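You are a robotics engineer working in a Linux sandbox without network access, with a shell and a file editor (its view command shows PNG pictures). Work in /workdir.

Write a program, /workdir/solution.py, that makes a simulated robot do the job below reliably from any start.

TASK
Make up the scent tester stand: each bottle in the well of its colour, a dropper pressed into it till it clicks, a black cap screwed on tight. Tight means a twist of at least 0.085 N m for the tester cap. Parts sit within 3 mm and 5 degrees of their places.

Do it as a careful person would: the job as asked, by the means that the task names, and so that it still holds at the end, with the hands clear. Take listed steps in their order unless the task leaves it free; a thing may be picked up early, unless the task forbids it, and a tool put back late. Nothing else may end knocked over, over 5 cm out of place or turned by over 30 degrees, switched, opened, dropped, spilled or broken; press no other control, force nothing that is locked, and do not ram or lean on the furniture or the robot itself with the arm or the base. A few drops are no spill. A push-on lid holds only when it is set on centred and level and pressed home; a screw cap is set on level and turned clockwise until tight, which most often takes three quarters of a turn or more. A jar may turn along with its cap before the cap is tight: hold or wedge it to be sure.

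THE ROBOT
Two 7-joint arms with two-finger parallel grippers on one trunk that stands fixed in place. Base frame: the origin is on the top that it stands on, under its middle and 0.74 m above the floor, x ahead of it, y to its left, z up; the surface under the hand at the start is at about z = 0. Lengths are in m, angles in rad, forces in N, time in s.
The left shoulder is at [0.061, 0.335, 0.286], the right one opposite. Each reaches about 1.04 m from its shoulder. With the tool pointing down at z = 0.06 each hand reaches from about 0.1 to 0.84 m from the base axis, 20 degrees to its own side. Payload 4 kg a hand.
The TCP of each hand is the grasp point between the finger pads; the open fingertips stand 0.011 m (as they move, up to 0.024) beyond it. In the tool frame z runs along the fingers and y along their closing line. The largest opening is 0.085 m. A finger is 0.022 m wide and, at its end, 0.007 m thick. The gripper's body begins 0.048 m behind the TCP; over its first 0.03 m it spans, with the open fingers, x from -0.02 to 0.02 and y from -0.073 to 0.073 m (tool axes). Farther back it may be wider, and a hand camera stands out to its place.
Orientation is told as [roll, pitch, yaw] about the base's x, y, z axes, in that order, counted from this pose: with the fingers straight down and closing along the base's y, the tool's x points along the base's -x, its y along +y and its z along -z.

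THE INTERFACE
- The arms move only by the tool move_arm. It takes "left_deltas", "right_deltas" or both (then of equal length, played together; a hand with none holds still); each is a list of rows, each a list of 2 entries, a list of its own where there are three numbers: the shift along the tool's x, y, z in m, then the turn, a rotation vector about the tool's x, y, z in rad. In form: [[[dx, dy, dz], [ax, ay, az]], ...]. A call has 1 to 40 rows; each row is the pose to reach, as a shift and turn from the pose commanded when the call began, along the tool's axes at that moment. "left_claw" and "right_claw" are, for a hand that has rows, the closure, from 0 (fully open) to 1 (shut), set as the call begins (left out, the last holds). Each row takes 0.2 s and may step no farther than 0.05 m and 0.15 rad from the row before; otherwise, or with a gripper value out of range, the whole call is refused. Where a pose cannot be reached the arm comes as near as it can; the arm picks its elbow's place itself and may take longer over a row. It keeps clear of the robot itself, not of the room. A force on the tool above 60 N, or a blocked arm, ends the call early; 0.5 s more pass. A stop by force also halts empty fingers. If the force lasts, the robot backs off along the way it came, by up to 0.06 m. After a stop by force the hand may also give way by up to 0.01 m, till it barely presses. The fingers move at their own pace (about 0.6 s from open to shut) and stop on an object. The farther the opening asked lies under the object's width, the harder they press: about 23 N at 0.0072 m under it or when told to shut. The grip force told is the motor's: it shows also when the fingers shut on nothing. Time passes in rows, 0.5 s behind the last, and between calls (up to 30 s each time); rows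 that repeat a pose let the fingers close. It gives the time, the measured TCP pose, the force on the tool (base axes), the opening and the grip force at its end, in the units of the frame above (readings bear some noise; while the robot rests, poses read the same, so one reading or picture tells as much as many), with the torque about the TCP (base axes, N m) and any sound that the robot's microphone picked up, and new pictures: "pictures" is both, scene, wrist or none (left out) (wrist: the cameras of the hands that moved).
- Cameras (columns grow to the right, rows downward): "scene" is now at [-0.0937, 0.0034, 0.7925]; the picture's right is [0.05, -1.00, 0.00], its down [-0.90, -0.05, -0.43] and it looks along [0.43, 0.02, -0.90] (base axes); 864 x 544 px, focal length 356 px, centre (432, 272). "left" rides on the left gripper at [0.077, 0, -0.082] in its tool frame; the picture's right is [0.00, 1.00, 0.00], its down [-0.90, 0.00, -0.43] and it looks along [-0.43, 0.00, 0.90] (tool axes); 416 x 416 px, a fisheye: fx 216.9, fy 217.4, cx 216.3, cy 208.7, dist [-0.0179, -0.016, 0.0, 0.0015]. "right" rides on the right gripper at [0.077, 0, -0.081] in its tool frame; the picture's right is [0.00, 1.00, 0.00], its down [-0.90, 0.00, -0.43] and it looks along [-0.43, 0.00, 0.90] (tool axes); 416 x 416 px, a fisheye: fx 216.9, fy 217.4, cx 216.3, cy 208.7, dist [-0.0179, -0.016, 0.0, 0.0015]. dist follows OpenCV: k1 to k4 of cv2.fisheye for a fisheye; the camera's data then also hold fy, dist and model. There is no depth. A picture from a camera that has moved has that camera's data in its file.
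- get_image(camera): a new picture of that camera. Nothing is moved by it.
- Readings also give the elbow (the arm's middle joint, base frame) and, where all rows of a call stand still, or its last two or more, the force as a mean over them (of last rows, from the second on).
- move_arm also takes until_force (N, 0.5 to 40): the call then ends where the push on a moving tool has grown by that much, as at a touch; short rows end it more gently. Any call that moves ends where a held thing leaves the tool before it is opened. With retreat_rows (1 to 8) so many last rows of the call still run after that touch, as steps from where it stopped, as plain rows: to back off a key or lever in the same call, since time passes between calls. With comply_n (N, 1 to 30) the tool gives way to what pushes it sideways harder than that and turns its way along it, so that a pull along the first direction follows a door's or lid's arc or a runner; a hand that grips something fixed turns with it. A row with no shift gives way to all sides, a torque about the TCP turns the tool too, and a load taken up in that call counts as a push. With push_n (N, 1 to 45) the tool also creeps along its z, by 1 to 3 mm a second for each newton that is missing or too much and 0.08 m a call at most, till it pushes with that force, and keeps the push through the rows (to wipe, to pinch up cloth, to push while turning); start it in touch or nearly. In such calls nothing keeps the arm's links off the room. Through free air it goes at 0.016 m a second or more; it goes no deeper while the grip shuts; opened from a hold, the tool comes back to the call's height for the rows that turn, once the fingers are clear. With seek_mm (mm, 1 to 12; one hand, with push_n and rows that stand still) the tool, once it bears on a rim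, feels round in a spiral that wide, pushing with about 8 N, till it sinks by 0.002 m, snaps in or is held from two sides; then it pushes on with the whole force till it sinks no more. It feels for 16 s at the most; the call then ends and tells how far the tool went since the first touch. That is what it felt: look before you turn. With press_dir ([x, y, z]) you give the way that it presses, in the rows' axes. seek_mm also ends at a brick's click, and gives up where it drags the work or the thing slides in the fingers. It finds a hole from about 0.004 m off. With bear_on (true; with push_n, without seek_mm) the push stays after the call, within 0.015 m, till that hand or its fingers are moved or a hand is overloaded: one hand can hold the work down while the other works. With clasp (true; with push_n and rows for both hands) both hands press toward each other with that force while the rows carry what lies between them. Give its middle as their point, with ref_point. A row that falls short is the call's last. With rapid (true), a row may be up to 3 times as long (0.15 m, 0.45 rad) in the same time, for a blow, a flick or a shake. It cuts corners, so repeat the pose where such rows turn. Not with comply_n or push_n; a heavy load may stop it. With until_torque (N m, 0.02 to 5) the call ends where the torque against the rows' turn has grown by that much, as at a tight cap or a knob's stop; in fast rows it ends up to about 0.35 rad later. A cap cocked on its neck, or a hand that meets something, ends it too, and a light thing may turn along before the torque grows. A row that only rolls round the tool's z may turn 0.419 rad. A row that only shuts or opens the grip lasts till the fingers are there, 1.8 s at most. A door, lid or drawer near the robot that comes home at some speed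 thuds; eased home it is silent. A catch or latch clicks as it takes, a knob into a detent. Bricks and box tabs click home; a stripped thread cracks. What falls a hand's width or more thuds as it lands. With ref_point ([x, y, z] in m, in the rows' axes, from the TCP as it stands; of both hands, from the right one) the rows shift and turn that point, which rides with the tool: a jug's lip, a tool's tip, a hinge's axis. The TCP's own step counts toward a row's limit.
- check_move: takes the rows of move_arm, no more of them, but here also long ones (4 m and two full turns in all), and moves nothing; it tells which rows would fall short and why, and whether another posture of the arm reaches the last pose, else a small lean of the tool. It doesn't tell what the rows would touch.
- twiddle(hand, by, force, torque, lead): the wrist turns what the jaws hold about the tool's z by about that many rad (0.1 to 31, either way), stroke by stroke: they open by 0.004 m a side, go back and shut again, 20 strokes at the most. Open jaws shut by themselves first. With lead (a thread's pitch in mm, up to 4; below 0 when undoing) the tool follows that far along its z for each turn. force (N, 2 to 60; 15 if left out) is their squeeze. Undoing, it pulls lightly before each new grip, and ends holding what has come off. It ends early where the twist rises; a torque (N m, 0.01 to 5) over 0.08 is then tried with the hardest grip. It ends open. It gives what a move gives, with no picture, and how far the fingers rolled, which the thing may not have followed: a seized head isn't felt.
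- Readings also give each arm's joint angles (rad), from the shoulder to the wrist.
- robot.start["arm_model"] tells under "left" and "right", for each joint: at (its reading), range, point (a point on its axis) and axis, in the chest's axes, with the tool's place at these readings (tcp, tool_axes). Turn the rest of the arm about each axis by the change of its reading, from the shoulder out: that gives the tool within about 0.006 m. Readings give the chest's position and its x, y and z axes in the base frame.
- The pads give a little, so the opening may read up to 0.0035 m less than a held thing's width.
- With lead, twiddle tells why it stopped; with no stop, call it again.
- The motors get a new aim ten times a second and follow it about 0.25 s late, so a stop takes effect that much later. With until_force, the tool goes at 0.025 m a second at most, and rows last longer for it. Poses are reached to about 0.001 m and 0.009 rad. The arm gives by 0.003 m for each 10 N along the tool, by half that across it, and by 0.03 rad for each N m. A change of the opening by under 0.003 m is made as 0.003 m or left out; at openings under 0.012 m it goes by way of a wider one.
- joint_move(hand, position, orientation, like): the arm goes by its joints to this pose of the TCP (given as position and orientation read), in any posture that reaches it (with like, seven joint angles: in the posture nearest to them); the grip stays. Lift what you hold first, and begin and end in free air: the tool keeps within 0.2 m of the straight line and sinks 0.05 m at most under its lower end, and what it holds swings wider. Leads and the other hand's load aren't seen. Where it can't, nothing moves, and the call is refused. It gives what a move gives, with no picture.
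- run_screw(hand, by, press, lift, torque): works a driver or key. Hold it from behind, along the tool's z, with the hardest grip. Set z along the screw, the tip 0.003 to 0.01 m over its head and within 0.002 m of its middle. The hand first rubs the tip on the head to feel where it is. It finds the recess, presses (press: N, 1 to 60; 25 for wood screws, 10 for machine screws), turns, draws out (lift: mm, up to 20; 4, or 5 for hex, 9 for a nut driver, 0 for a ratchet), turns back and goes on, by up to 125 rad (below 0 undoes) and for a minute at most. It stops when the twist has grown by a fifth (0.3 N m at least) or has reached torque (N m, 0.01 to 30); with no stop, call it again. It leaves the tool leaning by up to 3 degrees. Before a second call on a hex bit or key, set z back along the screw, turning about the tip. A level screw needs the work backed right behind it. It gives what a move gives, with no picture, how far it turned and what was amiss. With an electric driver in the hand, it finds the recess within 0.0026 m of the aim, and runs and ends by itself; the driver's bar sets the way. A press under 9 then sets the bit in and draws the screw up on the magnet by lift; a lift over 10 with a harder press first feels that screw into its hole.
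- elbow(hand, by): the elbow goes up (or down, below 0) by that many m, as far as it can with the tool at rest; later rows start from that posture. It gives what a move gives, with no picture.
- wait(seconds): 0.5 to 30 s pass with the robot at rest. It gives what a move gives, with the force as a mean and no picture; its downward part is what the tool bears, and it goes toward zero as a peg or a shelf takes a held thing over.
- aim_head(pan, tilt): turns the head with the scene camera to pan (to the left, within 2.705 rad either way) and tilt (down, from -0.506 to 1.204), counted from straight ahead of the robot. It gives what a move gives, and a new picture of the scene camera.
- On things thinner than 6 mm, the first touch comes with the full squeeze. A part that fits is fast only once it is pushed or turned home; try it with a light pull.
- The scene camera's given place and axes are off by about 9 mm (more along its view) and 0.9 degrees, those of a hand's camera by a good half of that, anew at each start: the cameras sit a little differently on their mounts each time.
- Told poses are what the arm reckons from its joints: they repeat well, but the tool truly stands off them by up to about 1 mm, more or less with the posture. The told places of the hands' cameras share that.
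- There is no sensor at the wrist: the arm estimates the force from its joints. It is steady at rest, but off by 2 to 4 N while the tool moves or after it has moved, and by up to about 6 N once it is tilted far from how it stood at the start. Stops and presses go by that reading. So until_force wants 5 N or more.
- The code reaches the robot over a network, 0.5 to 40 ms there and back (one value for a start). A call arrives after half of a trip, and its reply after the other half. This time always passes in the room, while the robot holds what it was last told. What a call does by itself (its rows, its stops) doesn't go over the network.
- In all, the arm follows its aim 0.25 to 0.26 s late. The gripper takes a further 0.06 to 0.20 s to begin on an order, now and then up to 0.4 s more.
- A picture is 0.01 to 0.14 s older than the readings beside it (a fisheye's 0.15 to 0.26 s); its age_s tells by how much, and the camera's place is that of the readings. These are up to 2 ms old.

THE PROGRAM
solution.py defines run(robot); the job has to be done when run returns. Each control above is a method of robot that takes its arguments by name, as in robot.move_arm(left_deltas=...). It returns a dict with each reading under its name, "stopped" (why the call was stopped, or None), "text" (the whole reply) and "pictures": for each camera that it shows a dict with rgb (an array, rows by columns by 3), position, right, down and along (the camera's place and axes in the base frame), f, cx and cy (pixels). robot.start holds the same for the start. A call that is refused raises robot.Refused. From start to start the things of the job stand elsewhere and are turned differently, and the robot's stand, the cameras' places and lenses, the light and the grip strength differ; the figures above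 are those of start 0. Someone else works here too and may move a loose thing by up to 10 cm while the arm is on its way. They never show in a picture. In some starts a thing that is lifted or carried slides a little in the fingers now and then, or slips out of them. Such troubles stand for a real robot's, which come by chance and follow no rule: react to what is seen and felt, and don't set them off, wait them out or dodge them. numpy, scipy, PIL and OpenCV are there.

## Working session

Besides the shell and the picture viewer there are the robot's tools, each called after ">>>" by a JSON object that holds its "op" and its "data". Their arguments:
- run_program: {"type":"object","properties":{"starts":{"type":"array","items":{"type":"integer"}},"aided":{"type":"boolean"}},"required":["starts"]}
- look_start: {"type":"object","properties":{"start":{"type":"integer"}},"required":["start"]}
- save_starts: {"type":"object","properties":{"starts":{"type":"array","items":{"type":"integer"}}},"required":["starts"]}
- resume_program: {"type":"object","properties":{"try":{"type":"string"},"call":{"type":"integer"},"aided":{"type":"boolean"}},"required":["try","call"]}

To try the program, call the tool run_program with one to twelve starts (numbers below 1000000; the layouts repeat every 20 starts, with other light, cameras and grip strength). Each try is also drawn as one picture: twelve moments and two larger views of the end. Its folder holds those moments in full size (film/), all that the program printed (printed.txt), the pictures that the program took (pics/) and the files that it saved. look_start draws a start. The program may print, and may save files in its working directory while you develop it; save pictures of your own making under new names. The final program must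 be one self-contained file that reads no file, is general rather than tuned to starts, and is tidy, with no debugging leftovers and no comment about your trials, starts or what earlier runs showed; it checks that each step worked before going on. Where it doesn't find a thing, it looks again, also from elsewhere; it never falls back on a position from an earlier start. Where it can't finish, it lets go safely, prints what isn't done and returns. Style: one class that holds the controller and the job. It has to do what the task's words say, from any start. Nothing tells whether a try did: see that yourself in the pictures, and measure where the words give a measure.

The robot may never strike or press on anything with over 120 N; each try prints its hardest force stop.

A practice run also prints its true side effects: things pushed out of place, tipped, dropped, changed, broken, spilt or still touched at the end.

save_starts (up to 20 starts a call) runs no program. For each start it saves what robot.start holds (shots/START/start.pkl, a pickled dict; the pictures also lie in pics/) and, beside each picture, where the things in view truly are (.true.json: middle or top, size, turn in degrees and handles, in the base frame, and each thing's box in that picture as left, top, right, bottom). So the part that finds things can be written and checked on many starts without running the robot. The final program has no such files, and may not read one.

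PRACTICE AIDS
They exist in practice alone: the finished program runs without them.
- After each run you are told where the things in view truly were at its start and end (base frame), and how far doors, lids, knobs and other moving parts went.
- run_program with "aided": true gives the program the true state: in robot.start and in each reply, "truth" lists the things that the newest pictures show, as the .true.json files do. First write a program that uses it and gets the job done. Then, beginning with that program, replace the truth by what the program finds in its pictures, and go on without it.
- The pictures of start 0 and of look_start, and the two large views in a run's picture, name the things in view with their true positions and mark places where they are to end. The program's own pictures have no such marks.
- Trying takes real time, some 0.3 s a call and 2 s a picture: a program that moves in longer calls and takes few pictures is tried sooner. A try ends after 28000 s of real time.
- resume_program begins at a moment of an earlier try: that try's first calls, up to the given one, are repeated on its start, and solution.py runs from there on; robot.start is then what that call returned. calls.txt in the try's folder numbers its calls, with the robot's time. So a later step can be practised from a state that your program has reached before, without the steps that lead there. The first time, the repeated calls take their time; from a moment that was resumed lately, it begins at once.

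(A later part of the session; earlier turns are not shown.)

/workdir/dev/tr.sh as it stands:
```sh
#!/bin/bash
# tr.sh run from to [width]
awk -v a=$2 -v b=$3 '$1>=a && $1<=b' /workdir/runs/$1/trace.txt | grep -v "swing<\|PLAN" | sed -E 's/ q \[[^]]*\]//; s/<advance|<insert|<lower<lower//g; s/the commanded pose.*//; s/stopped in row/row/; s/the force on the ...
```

```bash
cd /workdir; sed -n 125,136p src/b_optics.py; grep -n "FORCED\|SETBACK\|SEATED" runs/014_start15/trace.txt | cut -c1-200 | head -40
```

```text
    return pixels, unit(ends - pixels)[:, ::-1] * (1, -1), norm(ends - pixels, axis=1)


def response(field, pixels, normals):
    """How well the picture's edges at these pixels agree with these normals."""
    values, (x, y) = sample(field, pixels), np.moveaxis(normals, -1, 0)
    return values[..., 0] * (x * x - y * y) + values[..., 1] * 2 * x * y


def agreement(view, pose, edges):
    """How well the picture bears the edges out, and what share of them is in sight."""
    pixels, normals, lengths = drawn(view, pose, edges)
59:  126.6 SEATED bottle 2
92:  171.3 SEATED bottle 1
123:  203.5 SEATED bottle 3
143:  231.5 SETBACK Refused('it found no way there; nothing moved') ['advance', 'insert', 'insert', 'line_up', 'line_up', 'attempt', 'travel', 'swing', 'command', 'command', 'call', '_answer']
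157:  252.1 SEATED bottle 4
186:  285.3 SEATED bottle 0
255:  397.5 SEATED dropper 3
300:  463.3 SEATED dropper 4
355:  549.4 SEATED dropper 1
400:  611.6 SEATED dropper 0
450:  694.0 SEATED dropper 2
504:  810.0 FORCED FAILURE
512:  852.1 SETBACK RuntimeError('the cap did not get tight') ['advance', 'insert', 'insert', 'screw_cap']
648: 1050.5 SETBACK RuntimeError('the cap slipped out of the right hand') ['advance', 'insert', 'insert', 'screw_cap', 'set_opening', 'command', 'command']
782: 1246.3 SETBACK RuntimeError('the cap slipped out of the right hand') ['advance', 'insert', 'insert', 'screw_cap', 'set_opening', 'command', 'command']
914: 1442.0 SETBACK RuntimeError('the cap slipped out of the right hand') ['advance', 'insert', 'insert', 'screw_cap', 'set_opening', 'command', 'command']
1045: 1631.7 SETBACK RuntimeError('the cap slipped out of the right hand') ['advance', 'insert', 'insert', 'screw_cap', 'set_opening', 'command', 'command']
1176: 1823.1 SETBACK RuntimeError('the cap slipped out of the right hand') ['advance', 'insert', 'insert', 'screw_cap', 'set_opening', 'command', 'command']
1307: 2016.0 SETBACK RuntimeError('the cap slipped out of the right hand') ['advance', 'insert', 'insert', 'screw_cap', 'set_opening', 'command', 'command']
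1380: 2239.4 SEATED cap 4
1519: 2443.1 SETBACK RuntimeError('the cap slipped out of the right hand') ['advance', 'insert', 'insert', 'screw_cap', 'set_opening', 'command', 'command']
1558: 2533.8 SETBACK RuntimeError('no cap was found') ['advance', 'close_in', 'next_plan', 'candidates']
1595: 2621.2 SETBACK RuntimeError('no cap was found') ['advance', 'close_in', 'next_plan', 'candidates']
1631: 2705.9 SETBACK RuntimeError('no cap was found') ['advance', 'close_in', 'next_plan', 'candidates']
1666: 2786.4 SETBACK RuntimeError('no cap was found') ['advance', 'close_in', 'next_plan', 'candidates']
1702: 2880.4 SETBACK RuntimeError('no cap was found') ['advance', 'close_in', 'next_plan', 'candidates']
1738: 2962.7 SETBACK RuntimeError('no cap was found') ['advance', 'close_in', 'next_plan', 'candidates']
1773: 3045.2 SETBACK RuntimeError('no cap was found') ['advance', 'close_in', 'next_plan', 'candidates']
1807: 3119.7 SETBACK RuntimeError('no cap was found') ['advance', 'close_in', 'next_plan', 'candidates']
1873: 3276.7 SETBACK RuntimeError('no cap was found') ['advance', 'close_in', 'next_plan', 'candidates']
```

```bash
cd /workdir; for s in 0 1 10 11 12 13 14 15 16 17 18 19; do echo "== $s"; awk '/SPOIL/{sp=$0} /AIM/{aim=$0; n=0; seek=0} /glide<sink/{n++} /seek_mm/{seek=1} /LOWERED/{ if (sp!="" || n>2) print substr(aim,1,100), "sinks", n, "seek", seek, $NF; sp=""}' runs/014_start$s/trace.txt; done | sed -E 's/ +/ /g'
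```

```text
== 0
 191.5 AIM bottle apple tester well 2 miss [-2.7, -1.1] tilt 0 sinks 1 seek 0 0.6
 223.2 AIM bottle peony tester well 3 miss [0.5, 0.9] tilt 2 sinks 3 seek 0 -1.0
 328.9 AIM dropper dropper insert well 4 miss [1.6, 0.7] tilt 2 sinks 1 seek 0 2.6
 458.4 AIM dropper dropper insert well 2 miss [1.6, -3.2] tilt 4 sinks 14 seek 1 1.3
 511.2 AIM dropper dropper insert well 2 miss [0.8, -1.9] tilt 20 sinks 5 seek 0 4.1
 534.8 AIM dropper dropper insert well 2 miss [-5.6, 11.4] tilt 15 sinks 14 seek 1 13.6
 812.4 AIM dropper dropper insert well 2 miss [-7.0, 15.8] tilt 4 sinks 14 seek 1 5.7
 1576.4 AIM cap tester cap well 0 miss [0.2, -3.8] tilt 0 sinks 13 seek 0 -3.2
== 1
 194.4 AIM bottle jasmine tester well 0 miss [2.8, -0.1] tilt 0 sinks 4 seek 0 0.4
 333.4 AIM dropper dropper insert well 2 miss [-0.8, 0.9] tilt 3 sinks 1 seek 0 1.0
 467.7 AIM dropper dropper insert well 3 miss [-1.6, -0.8] tilt 2 sinks 1 seek 0 2.4
 1231.3 AIM cap tester cap well 2 miss [-0.0, -3.5] tilt 0 sinks 14 seek 1 11.9
== 10
 195.9 AIM bottle apple tester well 2 miss [0.8, -3.1] tilt 1 sinks 4 seek 0 1.1
 315.1 AIM dropper dropper insert well 3 miss [-0.8, 2.2] tilt 3 sinks 5 seek 0 1.2
 452.5 AIM dropper dropper insert well 0 miss [2.5, -1.2] tilt 3 sinks 7 seek 0 0.5
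 925.9 AIM cap tester cap well 3 miss [3.1, -2.5] tilt 0 sinks 7 seek 0 -0.7
== 11
 192.4 AIM bottle jasmine tester well 0 miss [-1.8, -2.4] tilt 0 sinks 5 seek 0 0.0
 330.2 AIM dropper dropper insert well 0 miss [1.0, -0.9] tilt 3 sinks 3 seek 0 1.6
 477.8 AIM dropper dropper insert well 2 miss [0.2, 2.9] tilt 2 sinks 9 seek 0 1.2
 995.2 AIM cap tester cap well 0 miss [-3.2, 1.4] tilt 1 sinks 2 seek 0 -1.0
== 12
 182.2 AIM bottle peony tester well 3 miss [1.6, -0.8] tilt 1 sinks 1 seek 0 0.5
 312.7 AIM dropper dropper insert well 2 miss [-1.5, 0.2] tilt 1 sinks 1 seek 0 0.6
 441.3 AIM dropper dropper insert well 0 miss [1.0, -1.6] tilt 2 sinks 3 seek 0 2.2
 877.4 AIM cap tester cap well 0 miss [-3.3, -1.6] tilt 1 sinks 5 seek 0 -1.2
== 13
 181.9 AIM bottle jasmine tester well 0 miss [-1.5, 1.3] tilt 0 sinks 3 seek 0 0.0
 307.4 AIM dropper dropper insert well 4 miss [-2.7, 2.2] tilt 0 sinks 14 seek 1 1.4
 468.0 AIM dropper dropper insert well 3 miss [1.3, -2.8] tilt 1 sinks 14 seek 1 1.9
 985.6 AIM cap tester cap well 0 miss [1.6, 3.7] tilt 0 sinks 7 seek 0 -0.7
== 14
 187.5 AIM bottle apple tester well 2 miss [3.6, 1.1] tilt 0 sinks 8 seek 0 -0.2
 319.5 AIM dropper dropper insert well 4 miss [-0.7, 1.9] tilt 3 sinks 14 seek 1 1.3
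 493.9 AIM dropper dropper insert well 2 miss [4.0, -1.1] tilt 2 sinks 3 seek 0 0.7
 1001.7 AIM cap tester cap well 2 miss [3.4, -0.7] tilt 2 sinks 13 seek 0 -0.3
== 15
 199.4 AIM bottle peony tester well 3 miss [1.8, -2.4] tilt 0 sinks 2 seek 0 0.8
 355.2 AIM dropper dropper insert well 3 miss [-0.1, -1.9] tilt 2 sinks 14 seek 1 2.2
 540.5 AIM dropper dropper insert well 1 miss [2.3, 2.6] tilt 2 sinks 3 seek 0 3.0
 919.4 AIM cap tester cap well 3 miss [-11.4, -6.4] tilt 0 sinks 3 seek 0 4.9
 1120.7 AIM cap tester cap well 3 miss [-14.4, -0.2] tilt 1 sinks 1 seek 0 0.1
== 16
 210.4 AIM bottle apple tester well 2 miss [-1.8, -1.7] tilt 0 sinks 1 seek 0 0.8
 349.8 AIM dropper dropper insert well 3 miss [-2.3, -0.2] tilt 2 sinks 5 seek 0 3.0
 481.4 AIM dropper dropper insert well 0 miss [-1.4, 2.4] tilt 1 sinks 9 seek 0 2.2
 1054.0 AIM cap tester cap well 0 miss [0.9, -3.9] tilt 0 sinks 13 seek 0 -0.8
== 17
 201.1 AIM bottle sandalwood tester well 4 miss [-1.1, -1.8] tilt 0 sinks 1 seek 0 0.9
 321.6 AIM dropper dropper insert well 0 miss [2.2, -2.4] tilt 3 sinks 3 seek 0 1.6
 469.4 AIM dropper dropper insert well 4 miss [-3.2, -0.6] tilt 2 sinks 14 seek 1 1.4
 512.3 AIM dropper dropper insert well 4 miss [-0.6, -1.1] tilt 13 sinks 14 seek 1 4.1
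 1044.5 AIM cap tester cap well 0 miss [0.4, -3.3] tilt 1 sinks 8 seek 0 -1.3
== 18
 190.3 AIM bottle orange tester well 1 miss [2.3, 2.6] tilt 0 sinks 7 seek 0 0.0
 340.1 AIM dropper dropper insert well 4 miss [-2.1, 2.1] tilt 2 sinks 9 seek 0 2.7
 480.7 AIM dropper dropper insert well 2 miss [-0.2, -2.7] tilt 2 sinks 3 seek 0 1.9
 964.6 AIM cap tester cap well 4 miss [3.5, -2.3] tilt 1 sinks 13 seek 0 0.0
== 19
 199.9 AIM bottle apple tester well 2 miss [-1.1, 0.6] tilt 0 sinks 2 seek 0 -0.1
 333.7 AIM dropper dropper insert well 3 miss [2.3, -1.5] tilt 3 sinks 1 seek 0 2.5
 455.8 AIM dropper dropper insert well 1 miss [0.5, -1.9] tilt 2 sinks 5 seek 0 0.9
 779.1 AIM cap tester cap well 1 miss [56.4, -4.4] tilt 1 sinks 14 seek 1 12.1
 827.4 AIM cap tester cap well 1 miss [52.1, -5.9] tilt 15 sinks 14 seek 1 12.1
 1209.0 AIM cap tester cap well 3 miss [-1.7, -2.0] tilt 44 sinks 14 seek 1 11.5
```

```bash
cd /workdir; dev/tr.sh 014_start15 735 1060 230
```

```text
 735.3 glide<reach<hand_over l dt 1.3 [0.3899, -0.0092, 0.2149] w 0.0429 F [0.4, -1.0, 0.1] 
 736.3 LOOK 92 right hand_over
 737.5 LOOK 93 left hand_over
 737.5 HELD right cap 2 change [0.1, -0.0, -0.1] err [0.2, 0.8, -0.5] tilt 45.5 45
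 747.2 LOOK 94 right line_up
 747.2 HELD right cap 1 change [0.0, 0.0, 0.1] err [0.5, -0.8, -0.4] tilt 0.2 0
 748.3 glide<reach<go_on r dt 1.1 [0.207, 0.2239, 0.1536] w 0.0259 F [-0.6, 0.7, 0.5] 
 749.3 LOOK 95 right line_up
 749.3 HELD right cap 1 change [0.0, 0.0, 0.0] err [0.5, -0.8, 0.1] tilt 0.2 0
 750.2 glide<reach<go_on r dt 0.9 [0.2061, 0.2229, 0.1535] w 0.0259 F [-0.4, 0.6, 1.0] 
 750.2 AIM cap tester cap well 3 miss [0.7, 0.6] tilt 0
 752.5 glide<sink<lower r dt 2.3 [0.2065, 0.2229, 0.1184] w 0.0259 F [-1.3, 1.9, 0.8] {'until_force': 7.0} ['row 2 (right hand): force; 
 752.5 LOWERED cap height -1.1
 753.7 press<screw_cap r dt 1.2 [0.2068, 0.2239, 0.1181] w 0.0259 F [-1.2, -0.4, 5.5] {'push_n': 5.0} 
 757.0 glide<screw_cap r dt 3.3 [0.2064, 0.2241, 0.1177] w 0.0259 F [-0.9, -1.1, 4.1] {'push_n': 5.0} 
 758.3 set_opening<let_go<screw_cap r dt 1.3 [0.2062, 0.224, 0.1176] w 0.0358 F [0.3, 0.4, 0.0] 
 761.7 glide<stroke<stroke r dt 3.4 [0.2073, 0.2241, 0.1158] w 0.0358 F [-0.7, 1.0, -0.4] 
 769.5 stroke<stroke<screw_cap r dt 7.8 [0.2057, 0.2235, 0.1149] w 0.0384 F [-1.0, 0.6, 0.4] {'by': 1.9} ['fingers rolled: 1.902', 'strokes: 2']
 772.9 glide<stroke<stroke r dt 3.4 [0.2056, 0.2237, 0.1145] w 0.0384 F [-1.2, 0.4, 0.4] 
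 780.7 stroke<stroke<screw_cap r dt 7.8 [0.206, 0.2229, 0.1138] w 0.0387 F [-1.5, 0.0, -0.1] {'by': 1.9} ['fingers rolled: 1.902', 'strokes: 2']
 784.0 glide<stroke<stroke r dt 3.3 [0.2062, 0.2224, 0.1136] w 0.0387 F [-0.9, 1.1, -0.1] 
 791.9 stroke<stroke<screw_cap r dt 7.9 [0.2057, 0.2228, 0.1131] w 0.0387 F [-1.5, 0.2, 0.4] {'by': 1.9} ['fingers rolled: 1.902', 'strokes: 2']
 795.2 glide<stroke<stroke r dt 3.3 [0.2064, 0.2222, 0.1128] w 0.0387 F [-1.0, 0.8, 0.2] 
 810.0 stroke<stroke<screw_cap r dt 14.8 [0.2063, 0.2237, 0.1122] w 0.0384 F [-1.0, 0.5, -0.5] {'by': 1.9} ['fingers rolled: 1.257', 'strokes: 3', 'stopped: the twist at the wrist rose to the torque asked for']
 810.0 FORCED FAILURE
 813.3 glide<stroke<stroke r dt 3.3 [0.2064, 0.224, 0.1117] w 0.0384 F [-1.1, 0.8, -1.4] 
 825.4 stroke<stroke<screw_cap r dt 12.1 [0.2061, 0.2238, 0.112] w 0.0397 F [-1.0, 0.4, -0.2] {'by': 1.9} ['fingers rolled: 0.157', 'strokes: 2', 'stopped: the twist at the wrist rose to the torque asked for']
 828.7 glide<stroke<stroke r dt 3.3 [0.206, 0.2238, 0.1121] w 0.0397 F [-0.2, 1.3, -1.0] 
 839.7 stroke<stroke<screw_cap r dt 11.0 [0.2063, 0.2236, 0.1126] w 0.0387 F [-0.7, -0.3, 0.2] {'by': -1.9} ['fingers rolled: -1.902', 'strokes: 2']
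 843.2 glide<stroke<stroke r dt 3.5 [0.2062, 0.2242, 0.1133] w 0.0387 F [0.3, 0.0, -0.1] 
 851.3 stroke<stroke<screw_cap r dt 8.1 [0.2066, 0.2232, 0.1178] w 0.0256 F [-1.2, 0.5, -1.6] {'by': -1.9} ['fingers rolled: -1.902', 'strokes: 2', 'stopped: it has come off its thread and is still held']
 852.1 set_opening<screw_cap r dt 0.8 [0.2066, 0.2231, 0.1177] w 0.0256 F [-1.1, 0.3, -1.8] 
 852.1 SETBACK RuntimeError('the cap did not get tight') ['advance', 'insert', 'insert', 'screw_cap']
 853.2 glide<rise<recover r dt 1.1 [0.2061, 0.2237, 0.1816] w 0.0 F [-1.2, 0.1, -0.5] ['row 2 (right hand): the held thing left the tool; 
 856.5 set_opening<look_at<look_over r dt 1.6 [0.2066, 0.1834, 0.1801] w 0.0851 F [-1.1, 2.6, -1.7] 
 857.5 LOOK 96 right look_at
 871.8 LOOK 97 left close_in
 874.1 glide<reach<go_on l dt 2.3 [0.2796, -0.2643, 0.0613] w 0.0429 F [-0.1, -0.7, -0.6] 
 875.1 LOOK 98 left close_in
 876.8 glide<reach<go_on l dt 1.7 [0.2804, -0.2631, 0.0604] w 0.0429 F [0.7, -1.5, -0.5] 
 876.8 PICK cap tester cap well None err [-0.0, 0.2, 0.5] clues [4.71, -13.44, -0.0] yaw -71 109.0
 878.6 glide<feel_to<pick l dt 1.8 [0.28, -0.2634, 0.028] w 0.0429 F [-0.1, -0.4, 0.7] {'until_force': 10.0} 
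 880.2 set_opening<pick<pick l dt 1.6 [0.28, -0.2636, 0.0285] w 0.0259 F [-0.3, -0.2, 0.3] 
 881.8 glide<reach<pick l dt 1.6 [0.2793, -0.2635, 0.1802] w 0.0259 F [-0.4, -1.5, -0.1] 
 882.8 LOOK 99 left pick
 882.8 HELD left cap 1 change [0.0, -0.0, 0.0] err [0.3, -0.6, 0.2] tilt 90.0 90
 896.3 set_opening<hand_over r dt 1.7 [0.3896, -0.1396, 0.2249] w 0.0432 F [-0.4, -0.3, 1.9] 
 897.3 LOOK 100 left hand_over
 898.5 LOOK 101 right hand_over
 898.5 HELD left cap 2 change [-0.1, -0.0, 0.1] err [0.7, -0.4, -0.1] tilt 45.2 45
 899.7 glide<reach<hand_over r dt 1.2 [0.3893, -0.1119, 0.1955] w 0.0432 F [-0.7, 0.7, 2.1] 
 901.0 glide<feel_to<hand_over r dt 1.3 [0.3898, -0.0984, 0.1815] w 0.0432 F [-1.3, -1.1, 1.5] {'until_force': 10.0} 
 902.2 set_opening<hand_over r dt 1.2 [0.3897, -0.0985, 0.1816] w 0.0259 F [-2.1, -0.7, 2.2] 
 903.1 set_opening<let_go<hand_over l dt 0.9 [0.3897, -0.0602, 0.1651] w 0.0429 F [-0.3, -4.0, 1.7] 
 904.4 glide<reach<hand_over l dt 1.3 [0.3897, -0.0093, 0.2156] w 0.0429 F [0.3, -1.6, -0.1] 
 905.4 LOOK 102 right hand_over
 906.6 LOOK 103 left hand_over
 906.6 HELD right cap 2 change [-0.1, -0.0, 0.2] err [0.1, 0.2, -0.0] tilt 45.4 46
 916.2 LOOK 104 right line_up
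 916.2 HELD right cap 1 change [0.0, 0.0, 0.1] err [0.7, 0.2, 0.1] tilt 0.2 1
 917.5 glide<reach<go_on r dt 1.3 [0.2058, 0.2236, 0.1541] w 0.0259 F [-0.4, 0.2, 0.2] 
 918.5 LOOK 105 right line_up
 918.5 HELD right cap 1 change [-0.0, 0.0, 0.0] err [0.6, -0.8, 0.1] tilt 0.3 0
 919.4 glide<reach<go_on r dt 0.9 [0.2069, 0.2238, 0.1537] w 0.0259 F [-1.8, 0.2, 0.6] 
 919.4 AIM cap tester cap well 3 miss [-11.4, -6.4] tilt 0
 921.5 glide<sink<lower r dt 2.1 [0.206, 0.2229, 0.1258] w 0.0259 F [-1.6, -0.4, 0.6] {'until_force': 7.0} ['row 2 (right hand): force; 
 922.6 glide<sink<lower r dt 1.1 [0.2061, 0.2234, 0.1255] w 0.0259 F [-2.0, 0.2, 0.3] {'until_force': 7.0} ['row 1 (right hand): force; 
 923.5 glide r dt 0.9 [0.2064, 0.2208, 0.13] w 0.0259 F [-1.4, 0.6, -1.0] 
 924.6 glide<sink<lower r dt 1.1 [0.2064, 0.2207, 0.1247] w 0.0259 F [-1.1, 0.6, 0.8] {'until_force': 7.0} ['row 1 (right hand): force; 
 924.6 LOWERED cap height 4.9
 925.7 press<screw_cap r dt 1.1 [0.2063, 0.2209, 0.1243] w 0.0259 F [-1.8, -1.4, 5.2] {'push_n': 5.0} 
 929.0 glide<screw_cap r dt 3.3 [0.2035, 0.2223, 0.1159] w 0.0259 F [-3.1, 1.6, 3.7] {'push_n': 5.0} 
 930.4 set_opening<let_go<screw_cap r dt 1.4 [0.2031, 0.222, 0.1155] w 0.0358 F [0.1, 0.3, 1.3] 
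 933.7 glide<stroke<stroke r dt 3.3 [0.2069, 0.2209, 0.1147] w 0.0355 F [-1.8, -0.6, 2.1] 
 936.0 stroke<stroke<screw_cap r dt 2.3 [0.2068, 0.2209, 0.1146] w 0.0 F [-1.0, 0.9, -0.9] {'by': 1.9} ['fingers rolled: 0.0', 'strokes: 0', 'stopped: the jaws are shut, and hold nothing']
 939.4 glide<stroke<stroke r dt 3.4 [0.2065, 0.2213, 0.1146] w 0.0 F [-0.4, 0.0, -0.3] 
 941.4 stroke<stroke<screw_cap r dt 2.0 [0.2066, 0.2212, 0.1143] w 0.0 F [-0.2, 0.2, 0.0] {'by': 1.9} ['fingers rolled: 0.0', 'strokes: 0', 'stopped: the jaws are shut, and hold nothing']
 942.9 glide<stroke<stroke r dt 1.5 [0.2073, 0.2213, 0.1141] w 0.0 F [-1.5, 0.3, -1.2] 
 945.0 stroke<stroke<screw_cap r dt 2.1 [0.207, 0.2213, 0.1143] w 0.0 F [-1.5, 0.3, -1.3] {'by': 1.9} ['fingers rolled: 0.0', 'strokes: 0', 'stopped: the jaws are shut, and hold nothing']
 945.7 glide<stroke<stroke r dt 0.7 [0.207, 0.2213, 0.1143] w 0.0 F [-1.6, 0.4, -1.0] 
 947.7 stroke<stroke<screw_cap r dt 2.0 [0.207, 0.2213, 0.1143] w 0.0 F [-1.7, 0.3, -1.0] {'by': 1.9} ['fingers rolled: 0.0', 'strokes: 0', 'stopped: the jaws are shut, and hold nothing']
 948.4 glide<stroke<stroke r dt 0.7 [0.207, 0.2213, 0.1143] w 0.0 F [-1.5, 0.4, -1.2] 
 950.5 stroke<stroke<screw_cap r dt 2.1 [0.207, 0.2213, 0.1143] w 0.0 F [-1.6, 0.2, -1.1] {'by': 1.9} ['fingers rolled: 0.0', 'strokes: 0', 'stopped: the jaws are shut, and hold nothing']
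 951.2 glide<stroke<stroke r dt 0.7 [0.207, 0.2213, 0.1143] w 0.0 F [-1.6, 0.4, -1.1] 
 953.2 stroke<stroke<screw_cap r dt 2.0 [0.207, 0.2213, 0.1143] w 0.0 F [-1.6, 0.3, -1.4] {'by': 1.9} ['fingers rolled: 0.0', 'strokes: 0', 'stopped: the jaws are shut, and hold nothing']
 954.0 glide<stroke<stroke r dt 0.8 [0.207, 0.2213, 0.1143] w 0.0 F [-1.5, 0.2, -1.1] 
 956.0 stroke<stroke<screw_cap r dt 2.0 [0.207, 0.2213, 0.1143] w 0.0 F [-1.7, 0.3, -1.2] {'by': 1.9} ['fingers rolled: 0.0', 'strokes: 0', 'stopped: the jaws are shut, and hold nothing']
 956.7 glide<stroke<stroke r dt 0.7 [0.207, 0.2213, 0.1143] w 0.0 F [-1.7, 0.5, -1.3] 
 958.8 stroke<stroke<screw_cap r dt 2.1 [0.207, 0.2213, 0.1143] w 0.0 F [-1.6, 0.4, -1.3] {'by': 1.9} ['fingers rolled: 0.0', 'strokes: 0', 'stopped: the jaws are shut, and hold nothing']
 959.5 glide<stroke<stroke r dt 0.7 [0.207, 0.2213, 0.1143] w 0.0 F [-1.6, 0.4, -1.1] 
 961.5 stroke<stroke<screw_cap r dt 2.0 [0.207, 0.2213, 0.1143] w 0.0 F [-1.6, 0.4, -1.3] {'by': 1.9} ['fingers rolled: 0.0', 'strokes: 0', 'stopped: the jaws are shut, and hold nothing']
 962.2 glide<stroke<stroke r dt 0.7 [0.207, 0.2213, 0.1143] w 0.0 F [-1.7, 0.4, -1.2] 
 964.3 stroke<stroke<screw_cap r dt 2.1 [0.207, 0.2213, 0.1143] w 0.0 F [-1.6, 0.4, -1.2] {'by': 1.9} ['fingers rolled: 0.0', 'strokes: 0', 'stopped: the jaws are shut, and hold nothing']
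 965.0 glide<stroke<stroke r dt 0.7 [0.207, 0.2213, 0.1143] w 0.0 F [-1.6, 0.2, -1.3] 
 967.0 stroke<stroke<screw_cap r dt 2.0 [0.207, 0.2213, 0.1143] w 0.0 F [-1.7, 0.4, -1.3] {'by': 1.9} ['fingers rolled: 0.0', 'strokes: 0', 'stopped: the jaws are shut, and hold nothing']
 967.8 glide<stroke<stroke r dt 0.8 [0.207, 0.2213, 0.1143] w 0.0 F [-1.7, 0.2, -1.2] 
 969.8 stroke<stroke<screw_cap r dt 2.0 [0.207, 0.2213, 0.1143] w 0.0 F [-1.5, 0.4, -1.1] {'by': 1.9} ['fingers rolled: 0.0', 'strokes: 0', 'stopped: the jaws are shut, and hold nothing']
 970.5 glide<stroke<stroke r dt 0.7 [0.207, 0.2213, 0.1143] w 0.0 F [-1.6, 0.4, -1.2] 
 972.5 stroke<stroke<screw_cap r dt 2.0 [0.207, 0.2213, 0.1143] w 0.0 F [-1.4, 0.4, -1.4] {'by': 1.9} ['fingers rolled: 0.0', 'strokes: 0', 'stopped: the jaws are shut, and hold nothing']
 973.3 glide<stroke<stroke r dt 0.8 [0.207, 0.2213, 0.1143] w 0.0 F [-1.5, 0.5, -1.2] 
 975.3 stroke<stroke<screw_cap r dt 2.0 [0.207, 0.2213, 0.1143] w 0.0 F [-1.4, 0.4, -1.4] {'by': 1.9} ['fingers rolled: 0.0', 'strokes: 0', 'stopped: the jaws are shut, and hold nothing']
 976.0 glide<stroke<stroke r dt 0.7 [0.207, 0.2213, 0.1143] w 0.0 F [-1.6, 0.4, -1.3] 
 978.1 stroke<stroke<screw_cap r dt 2.1 [0.207, 0.2213, 0.1143] w 0.0 F [-1.6, 0.5, -1.3] {'by': 1.9} ['fingers rolled: 0.0', 'strokes: 0', 'stopped: the jaws are shut, and hold nothing']
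 978.8 glide<stroke<stroke r dt 0.7 [0.207, 0.2213, 0.1143] w 0.0 F [-1.6, 0.5, -1.1] 
 980.8 stroke<stroke<screw_cap r dt 2.0 [0.207, 0.2213, 0.1143] w 0.0 F [-1.6, 0.4, -1.2] {'by': 1.9} ['fingers rolled: 0.0', 'strokes: 0', 'stopped: the jaws are shut, and hold nothing']
 981.6 glide<stroke<stroke r dt 0.8 [0.207, 0.2213, 0.1143] w 0.0 F [-1.6, 0.4, -1.2] 
 983.6 stroke<stroke<screw_cap r dt 2.0 [0.207, 0.2213, 0.1143] w 0.0 F [-1.7, 0.5, -1.1] {'by': 1.9} ['fingers rolled: 0.0', 'strokes: 0', 'stopped: the jaws are shut, and hold nothing']
 984.3 glide<stroke<stroke r dt 0.7 [0.207, 0.2213, 0.1143] w 0.0 F [-1.6, 0.3, -1.2] 
 986.4 stroke<stroke<screw_cap r dt 2.1 [0.207, 0.2213, 0.1143] w 0.0 F [-1.7, 0.6, -1.2] {'by': 1.9} ['fingers rolled: 0.0', 'strokes: 0', 'stopped: the jaws are shut, and hold nothing']
 987.1 glide<stroke<stroke r dt 0.7 [0.207, 0.2213, 0.1143] w 0.0 F [-1.7, 0.5, -1.3] 
 989.1 stroke<stroke<screw_cap r dt 2.0 [0.207, 0.2213, 0.1143] w 0.0 F [-1.6, 0.4, -1.3] {'by': 1.9} ['fingers rolled: 0.0', 'strokes: 0', 'stopped: the jaws are shut, and hold nothing']
 989.8 glide<stroke<stroke r dt 0.7 [0.207, 0.2213, 0.1143] w 0.0 F [-1.5, 0.4, -1.2] 
 991.9 stroke<stroke<screw_cap r dt 2.1 [0.207, 0.2213, 0.1143] w 0.0 F [-1.7, 0.5, -1.2] {'by': 1.9} ['fingers rolled: 0.0', 'strokes: 0', 'stopped: the jaws are shut, and hold nothing']
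 992.6 glide<stroke<stroke r dt 0.7 [0.207, 0.2213, 0.1143] w 0.0 F [-1.5, 0.3, -1.2] 
 994.6 stroke<stroke<screw_cap r dt 2.0 [0.207, 0.2213, 0.1143] w 0.0 F [-1.4, 0.3, -1.2] {'by': 1.9} ['fingers rolled: 0.0', 'strokes: 0', 'stopped: the jaws are shut, and hold nothing']
 995.4 glide<stroke<stroke r dt 0.8 [0.207, 0.2213, 0.1143] w 0.0 F [-1.6, 0.5, -1.3] 
 997.4 stroke<stroke<screw_cap r dt 2.0 [0.207, 0.2213, 0.1143] w 0.0 F [-1.6, 0.5, -1.2] {'by': 1.9} ['fingers rolled: 0.0', 'strokes: 0', 'stopped: the jaws are shut, and hold nothing']
 998.1 glide<stroke<stroke r dt 0.7 [0.207, 0.2213, 0.1143] w 0.0 F [-1.6, 0.2, -1.2] 
 1000.1 stroke<stroke<screw_cap r dt 2.0 [0.207, 0.2213, 0.1143] w 0.0 F [-1.5, 0.5, -1.2] {'by': 1.9} ['fingers rolled: 0.0', 'strokes: 0', 'stopped: the jaws are shut, and hold nothing']
 1000.9 glide<stroke<stroke r dt 0.8 [0.207, 0.2213, 0.1143] w 0.0 F [-1.5, 0.4, -1.3] 
 1002.9 stroke<stroke<screw_cap r dt 2.0 [0.207, 0.2213, 0.1143] w 0.0 F [-1.7, 0.3, -1.3] {'by': 1.9} ['fingers rolled: 0.0', 'strokes: 0', 'stopped: the jaws are shut, and hold nothing']
 1003.6 glide<stroke<stroke r dt 0.7 [0.207, 0.2213, 0.1143] w 0.0 F [-1.8, 0.3, -1.2] 
 1005.7 stroke<stroke<screw_cap r dt 2.1 [0.207, 0.2213, 0.1143] w 0.0 F [-1.6, 0.4, -1.3] {'by': 1.9} ['fingers rolled: 0.0', 'strokes: 0', 'stopped: the jaws are shut, and hold nothing']
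 1006.4 glide<stroke<stroke r dt 0.7 [0.207, 0.2213, 0.1143] w 0.0 F [-1.6, 0.4, -1.3] 
 1008.4 stroke<stroke<screw_cap r dt 2.0 [0.207, 0.2213, 0.1143] w 0.0 F [-1.8, 0.4, -1.4] {'by': 1.9} ['fingers rolled: 0.0', 'strokes: 0', 'stopped: the jaws are shut, and hold nothing']
 1009.1 glide<stroke<stroke r dt 0.7 [0.207, 0.2213, 0.1143] w 0.0 F [-1.6, 0.4, -1.2] 
 1011.2 stroke<stroke<screw_cap r dt 2.1 [0.207, 0.2213, 0.1143] w 0.0 F [-1.5, 0.5, -1.3] {'by': 1.9} ['fingers rolled: 0.0', 'strokes: 0', 'stopped: the jaws are shut, and hold nothing']
 1011.9 glide<stroke<stroke r dt 0.7 [0.207, 0.2213, 0.1143] w 0.0 F [-1.6, 0.4, -1.4] 
 1013.9 stroke<stroke<screw_cap r dt 2.0 [0.207, 0.2213, 0.1143] w 0.0 F [-1.6, 0.4, -1.3] {'by': 1.9} ['fingers rolled: 0.0', 'strokes: 0', 'stopped: the jaws are shut, and hold nothing']
 1014.7 glide<stroke<stroke r dt 0.8 [0.207, 0.2213, 0.1143] w 0.0 F [-1.7, 0.4, -1.4] 
 1016.7 stroke<stroke<screw_cap r dt 2.0 [0.207, 0.2213, 0.1143] w 0.0 F [-1.7, 0.4, -1.5] {'by': 1.9} ['fingers rolled: 0.0', 'strokes: 0', 'stopped: the jaws are shut, and hold nothing']
 1017.4 glide<stroke<stroke r dt 0.7 [0.207, 0.2213, 0.1143] w 0.0 F [-1.6, 0.4, -1.5] 
 1019.5 stroke<stroke<screw_cap r dt 2.1 [0.207, 0.2213, 0.1143] w 0.0 F [-1.7, 0.4, -1.4] {'by': 1.9} ['fingers rolled: 0.0', 'strokes: 0', 'stopped: the jaws are shut, and hold nothing']
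 1020.2 glide<stroke<stroke r dt 0.7 [0.207, 0.2213, 0.1143] w 0.0 F [-1.5, 0.2, -1.3] 
 1022.2 stroke<stroke<screw_cap r dt 2.0 [0.207, 0.2213, 0.1143] w 0.0 F [-1.5, 0.5, -1.4] {'by': 1.9} ['fingers rolled: 0.0', 'strokes: 0', 'stopped: the jaws are shut, and hold nothing']
 1023.0 glide<stroke<stroke r dt 0.8 [0.207, 0.2213, 0.1143] w 0.0 F [-1.6, 0.4, -1.3] 
 1025.0 stroke<stroke<screw_cap r dt 2.0 [0.207, 0.2213, 0.1143] w 0.0 F [-1.7, 0.5, -1.3] {'by': 1.9} ['fingers rolled: 0.0', 'strokes: 0', 'stopped: the jaws are shut, and hold nothing']
 1025.7 glide<stroke<stroke r dt 0.7 [0.207, 0.2213, 0.1143] w 0.0 F [-1.6, 0.5, -1.3] 
 1027.7 stroke<stroke<screw_cap r dt 2.0 [0.207, 0.2213, 0.1143] w 0.0 F [-1.5, 0.5, -1.4] {'by': 1.9} ['fingers rolled: 0.0', 'strokes: 0', 'stopped: the jaws are shut, and hold nothing']
 1028.5 glide<stroke<stroke r dt 0.8 [0.207, 0.2213, 0.1143] w 0.0 F [-1.5, 0.4, -1.5] 
 1030.5 stroke<stroke<screw_cap r dt 2.0 [0.207, 0.2213, 0.1143] w 0.0 F [-1.7, 0.5, -1.5] {'by': 1.9} ['fingers rolled: 0.0', 'strokes: 0', 'stopped: the jaws are shut, and hold nothing']
 1031.2 glide<stroke<stroke r dt 0.7 [0.207, 0.2213, 0.1143] w 0.0 F [-1.5, 0.3, -1.5] 
 1033.2 stroke<stroke<screw_cap r dt 2.0 [0.207, 0.2213, 0.1143] w 0.0 F [-1.4, 0.5, -1.4] {'by': 1.9} ['fingers rolled: 0.0', 'strokes: 0', 'stopped: the jaws are shut, and hold nothing']
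 1034.0 glide<stroke<stroke r dt 0.8 [0.207, 0.2213, 0.1143] w 0.0 F [-1.6, 0.4, -1.4] 
 1036.0 stroke<stroke<screw_cap r dt 2.0 [0.207, 0.2213, 0.1143] w 0.0 F [-1.5, 0.4, -1.4] {'by': 1.9} ['fingers rolled: 0.0', 'strokes: 0', 'stopped: the jaws are shut, and hold nothing']
 1036.7 glide<stroke<stroke r dt 0.7 [0.207, 0.2213, 0.1143] w 0.0 F [-1.5, 0.4, -1.3] 
 1038.8 stroke<stroke<screw_cap r dt 2.1 [0.207, 0.2213, 0.1143] w 0.0 F [-1.5, 0.4, -1.5] {'by': 1.9} ['fingers rolled: 0.0', 'strokes: 0', 'stopped: the jaws are shut, and hold nothing']
 1039.5 glide<stroke<stroke r dt 0.7 [0.207, 0.2213, 0.1143] w 0.0 F [-1.5, 0.5, -1.4] 
 1041.5 stroke<stroke<screw_cap r dt 2.0 [0.207, 0.2213, 0.1143] w 0.0 F [-1.5, 0.3, -1.4] {'by': 1.9} ['fingers rolled: 0.0', 'strokes: 0', 'stopped: the jaws are shut, and hold nothing']
 1042.2 glide<stroke<stroke r dt 0.7 [0.207, 0.2213, 0.1143] w 0.0 F [-1.5, 0.4, -1.5] 
 1044.3 stroke<stroke<screw_cap r dt 2.1 [0.207, 0.2213, 0.1143] w 0.0 F [-1.5, 0.6, -1.6] {'by': 1.9} ['fingers rolled: 0.0', 'strokes: 0', 'stopped: the jaws are shut, and hold nothing']
 1045.0 glide<stroke<stroke r dt 0.7 [0.207, 0.2213, 0.1143] w 0.0 F [-1.6, 0.5, -1.4] 
 1047.0 stroke<stroke<screw_cap r dt 2.0 [0.207, 0.2213, 0.1143] w 0.0 F [-1.5, 0.4, -1.3] {'by': 1.9} ['fingers rolled: 0.0', 'strokes: 0', 'stopped: the jaws are shut, and hold nothing']
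 1047.8 glide<stroke<stroke r dt 0.8 [0.207, 0.2213, 0.1143] w 0.0 F [-1.5, 0.3, -1.3] 
 1049.8 stroke<stroke<screw_cap r dt 2.0 [0.207, 0.2213, 0.1143] w 0.0 F [-1.6, 0.4, -1.3] {'by': 1.9} ['fingers rolled: 0.0', 'strokes: 0', 'stopped: the jaws are shut, and hold nothing']
 1050.5 set_opening<screw_cap r dt 0.7 [0.207, 0.2213, 0.1143] w 0.0 F [-1.6, 0.4, -1.5] 
 1050.5 SETBACK RuntimeError('the cap slipped out of the right hand') ['advance', 'insert', 'insert', 'screw_cap', 'set_opening', 'command', 'command']
 1051.6 glide<rise<recover r dt 1.1 [0.207, 0.2211, 0.1807] w 0.0 F [-0.1, 0.9, 0.2] 
 1055.7 set_opening<look_at<look_over r dt 1.5 [0.2416, 0.2418, 0.1797] w 0.0848 F [-1.7, 0.4, 0.0] 
 1056.8 LOOK 106 right look_at
```

```bash
cd /workdir; grep -n "FORCED\|SETBACK\|SEATED" runs/014_start19/trace.txt | cut -c1-140 | sed -n 9,30p;  dev/tr.sh 014_start19 655 790 230
```

```text
364:  526.9 SEATED dropper 0
410:  593.8 SEATED dropper 4
465:  714.9 FORCED FAILURE
475:  771.8 SETBACK RuntimeError('the cap did not get tight') ['advance', 'insert', 'insert', 'screw_cap']
507:  817.2 SETBACK RuntimeError('the cap does not go into its place') ['advance', 'insert', 'insert', 'lower', 'lower']
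541:  866.2 SETBACK RuntimeError('the cap does not go into its place') ['advance', 'insert', 'insert', 'lower', 'lower']
603: 1002.8 SEATED cap 2
660: 1140.2 SEATED cap 0
697: 1198.3 SETBACK RuntimeError('the left hand fell short: None') ['advance', 'insert', 'insert', 'line_up', 'line_up', 'go_on', 'reach']
702: 1202.7 SETBACK RuntimeError('the left hand fell short: None') ['advance', 'insert', 'insert', 'line_up', 'line_up', 'go_on', 'reach']
734: 1238.9 SETBACK RuntimeError('the cap does not go into its place') ['advance', 'insert', 'insert', 'lower', 'lower']
741: 1256.0 SETBACK RuntimeError('the left hand fell short: None') ['advance', 'set_down', 'reach']
746: 1262.4 SETBACK RuntimeError('the left hand fell short: stopped in row 4 (left hand): the force on the tool passed its limit at 60 N (th
751: 1268.3 SETBACK RuntimeError('the left hand fell short: None') ['advance', 'set_down', 'reach']
756: 1275.2 SETBACK RuntimeError('the left hand fell short: None') ['advance', 'set_down', 'reach']
761: 1282.1 SETBACK RuntimeError('the left hand fell short: None') ['advance', 'set_down', 'reach']
766: 1288.4 SETBACK RuntimeError('the left hand fell short: None') ['advance', 'set_down', 'reach']
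771: 1294.4 SETBACK RuntimeError('the left hand fell short: None') ['advance', 'set_down', 'reach']
776: 1301.1 SETBACK RuntimeError('the left hand fell short: None') ['advance', 'set_down', 'reach']
781: 1308.0 SETBACK RuntimeError('the left hand fell short: None') ['advance', 'set_down', 'reach']
786: 1314.2 SETBACK RuntimeError('the left hand fell short: None') ['advance', 'set_down', 'reach']
791: 1320.2 SETBACK RuntimeError('the left hand fell short: None') ['advance', 'set_down', 'reach']
 655.0 LOOK 92 left line_up
 655.0 HELD left cap 1 change [-0.0, 0.0, -0.3] err [-0.4, 0.6, 0.2] tilt 0.3 1
 655.9 glide<reach<go_on l dt 0.9 [0.3134, -0.0543, 0.1541] w 0.026 F [0.0, 1.8, 1.0] 
 655.9 AIM cap tester cap well 1 miss [-0.6, 0.5] tilt 1
 658.1 glide<sink<lower l dt 2.2 [0.3133, -0.0539, 0.1196] w 0.026 F [-0.3, 1.7, 1.9] {'until_force': 7.0} ['row 2 (left hand): force; 
 658.1 LOWERED cap height -0.2
 659.2 press<screw_cap l dt 1.1 [0.3133, -0.0541, 0.1196] w 0.026 F [-1.1, 2.5, 6.0] {'push_n': 5.0} 
 662.6 glide<screw_cap l dt 3.4 [0.3128, -0.0542, 0.1188] w 0.026 F [-1.1, 1.2, 5.5] {'push_n': 5.0} 
 663.5 set_opening<let_go<screw_cap l dt 0.9 [0.3126, -0.0541, 0.1177] w 0.0359 F [0.1, 1.6, 2.9] 
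 666.8 glide<stroke<stroke l dt 3.3 [0.3132, -0.0535, 0.118] w 0.0359 F [-0.8, 1.2, 2.9] 
 674.6 stroke<stroke<screw_cap l dt 7.8 [0.3127, -0.0542, 0.1171] w 0.0384 F [-1.3, 2.3, 1.5] {'by': 1.9} ['fingers rolled: 1.902', 'strokes: 2']
 678.0 glide<stroke<stroke l dt 3.4 [0.3127, -0.0543, 0.1169] w 0.0384 F [-0.1, 1.7, 1.8] 
 685.8 stroke<stroke<screw_cap l dt 7.8 [0.313, -0.0541, 0.1165] w 0.0388 F [1.3, 2.0, 2.3] {'by': 1.9} ['fingers rolled: 1.902', 'strokes: 2']
 689.1 glide<stroke<stroke l dt 3.3 [0.3126, -0.0534, 0.116] w 0.0388 F [-0.3, 1.8, -0.1] 
 696.9 stroke<stroke<screw_cap l dt 7.8 [0.3133, -0.0543, 0.115] w 0.0388 F [-1.7, 4.0, 1.1] {'by': 1.9} ['fingers rolled: 1.902', 'strokes: 2']
 700.2 glide<stroke<stroke l dt 3.3 [0.313, -0.0544, 0.1153] w 0.0388 F [-1.8, 1.5, 0.4] 
 714.9 stroke<stroke<screw_cap l dt 14.7 [0.3132, -0.0546, 0.1144] w 0.0388 F [-0.1, 1.9, 1.3] {'by': 1.9} ['fingers rolled: 1.257', 'strokes: 3', 'stopped: the twist at the wrist rose to the torque asked for']
 714.9 FORCED FAILURE
 718.3 glide<stroke<stroke l dt 3.4 [0.3135, -0.0552, 0.1147] w 0.0388 F [-0.9, 1.2, 1.4] 
 730.2 stroke<stroke<screw_cap l dt 11.9 [0.3136, -0.0543, 0.1147] w 0.0395 F [-2.2, 2.9, 2.7] {'by': 1.9} ['fingers rolled: 0.157', 'strokes: 2', 'stopped: the twist at the wrist rose to the torque asked for']
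 733.5 glide<stroke<stroke l dt 3.3 [0.3134, -0.0543, 0.1146] w 0.0395 F [-2.2, 2.3, 2.4] 
 744.4 stroke<stroke<screw_cap l dt 10.9 [0.3132, -0.0539, 0.1152] w 0.0388 F [0.2, 3.0, -0.6] {'by': -1.9} ['fingers rolled: -1.902', 'strokes: 2']
 747.7 glide<stroke<stroke l dt 3.3 [0.3133, -0.0536, 0.1157] w 0.0388 F [-1.2, 1.0, 2.5] 
 758.7 stroke<stroke<screw_cap l dt 11.0 [0.3131, -0.0538, 0.1167] w 0.0388 F [-0.9, 1.2, 1.4] {'by': -1.9} ['fingers rolled: -1.902', 'strokes: 2']
 762.7 glide<stroke<stroke l dt 4.0 [0.3133, -0.0537, 0.1171] w 0.0388 F [0.0, 1.7, 1.7] 
 771.0 stroke<stroke<screw_cap l dt 8.3 [0.3134, -0.0536, 0.1233] w 0.0256 F [0.5, 4.5, 0.1] {'by': -1.9} ['fingers rolled: -1.902', 'strokes: 2', 'stopped: it has come off its thread and is still held']
 771.8 set_opening<screw_cap l dt 0.8 [0.3134, -0.0536, 0.1232] w 0.0256 F [0.4, 4.5, 0.1] 
 771.8 SETBACK RuntimeError('the cap did not get tight') ['advance', 'insert', 'insert', 'screw_cap']
 773.4 glide<rise<recover l dt 1.6 [0.3132, -0.0533, 0.1787] w 0.0253 F [-0.9, 1.9, 1.3] 
 776.0 LOOK 93 left line_up
 776.0 HELD left cap 1 change [0.0, -0.0, 0.8] err [0.7, -0.1, 0.0] tilt 0.3 0
 777.1 glide<reach<go_on l dt 1.1 [0.3125, -0.0536, 0.1544] w 0.0253 F [-0.6, 2.6, 1.0] 
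 778.2 LOOK 94 left line_up
 778.2 HELD left cap 1 change [0.0, -0.0, 0.3] err [0.8, 0.1, -1.1] tilt 0.2 1
 779.1 glide<reach<go_on l dt 0.9 [0.3136, -0.0535, 0.1547] w 0.0253 F [0.1, 2.0, 1.2] 
 779.1 AIM cap tester cap well 1 miss [56.4, -4.4] tilt 1
 780.9 glide<sink<lower l dt 1.8 [0.3131, -0.0548, 0.1359] w 0.0253 F [-0.5, 0.9, 0.5] {'until_force': 7.0} ['row 2 (left hand): force; 
 781.9 glide<sink<lower l dt 1.0 [0.3134, -0.055, 0.1359] w 0.0253 F [-0.1, 0.5, -0.3] {'until_force': 7.0} ['row 1 (left hand): force; 
 782.8 glide l dt 0.9 [0.3116, -0.0529, 0.1398] w 0.0253 F [2.0, 0.9, -0.4] 
 783.8 glide<sink<lower l dt 1.0 [0.3119, -0.0529, 0.1356] w 0.0253 F [2.3, 1.2, 2.3] {'until_force': 7.0} ['row 1 (left hand): force; 
 784.9 glide<sink<lower l dt 1.1 [0.3115, -0.0525, 0.1355] w 0.0253 F [1.9, 0.8, 1.9] {'until_force': 7.0} ['row 1 (left hand): force; 
 785.8 glide l dt 0.9 [0.3135, -0.0554, 0.1398] w 0.0253 F [0.0, 1.6, 0.7] 
 786.8 glide<sink<lower l dt 1.0 [0.3149, -0.0556, 0.1355] w 0.0253 F [-0.2, 2.1, 1.9] {'until_force': 7.0} ['row 1 (left hand): force; 
 787.9 glide<sink<lower l dt 1.1 [0.3147, -0.0557, 0.1353] w 0.0253 F [0.0, 3.3, 2.2] {'until_force': 7.0} ['row 1 (left hand): force; 
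 788.8 glide l dt 0.9 [0.3128, -0.052, 0.1393] w 0.0253 F [1.2, 1.3, 2.0] 
 789.8 glide<sink<lower l dt 1.0 [0.3131, -0.0525, 0.1356] w 0.0253 F [0.8, 0.9, 2.5] {'until_force': 7.0} ['row 1 (left hand): force; 
```

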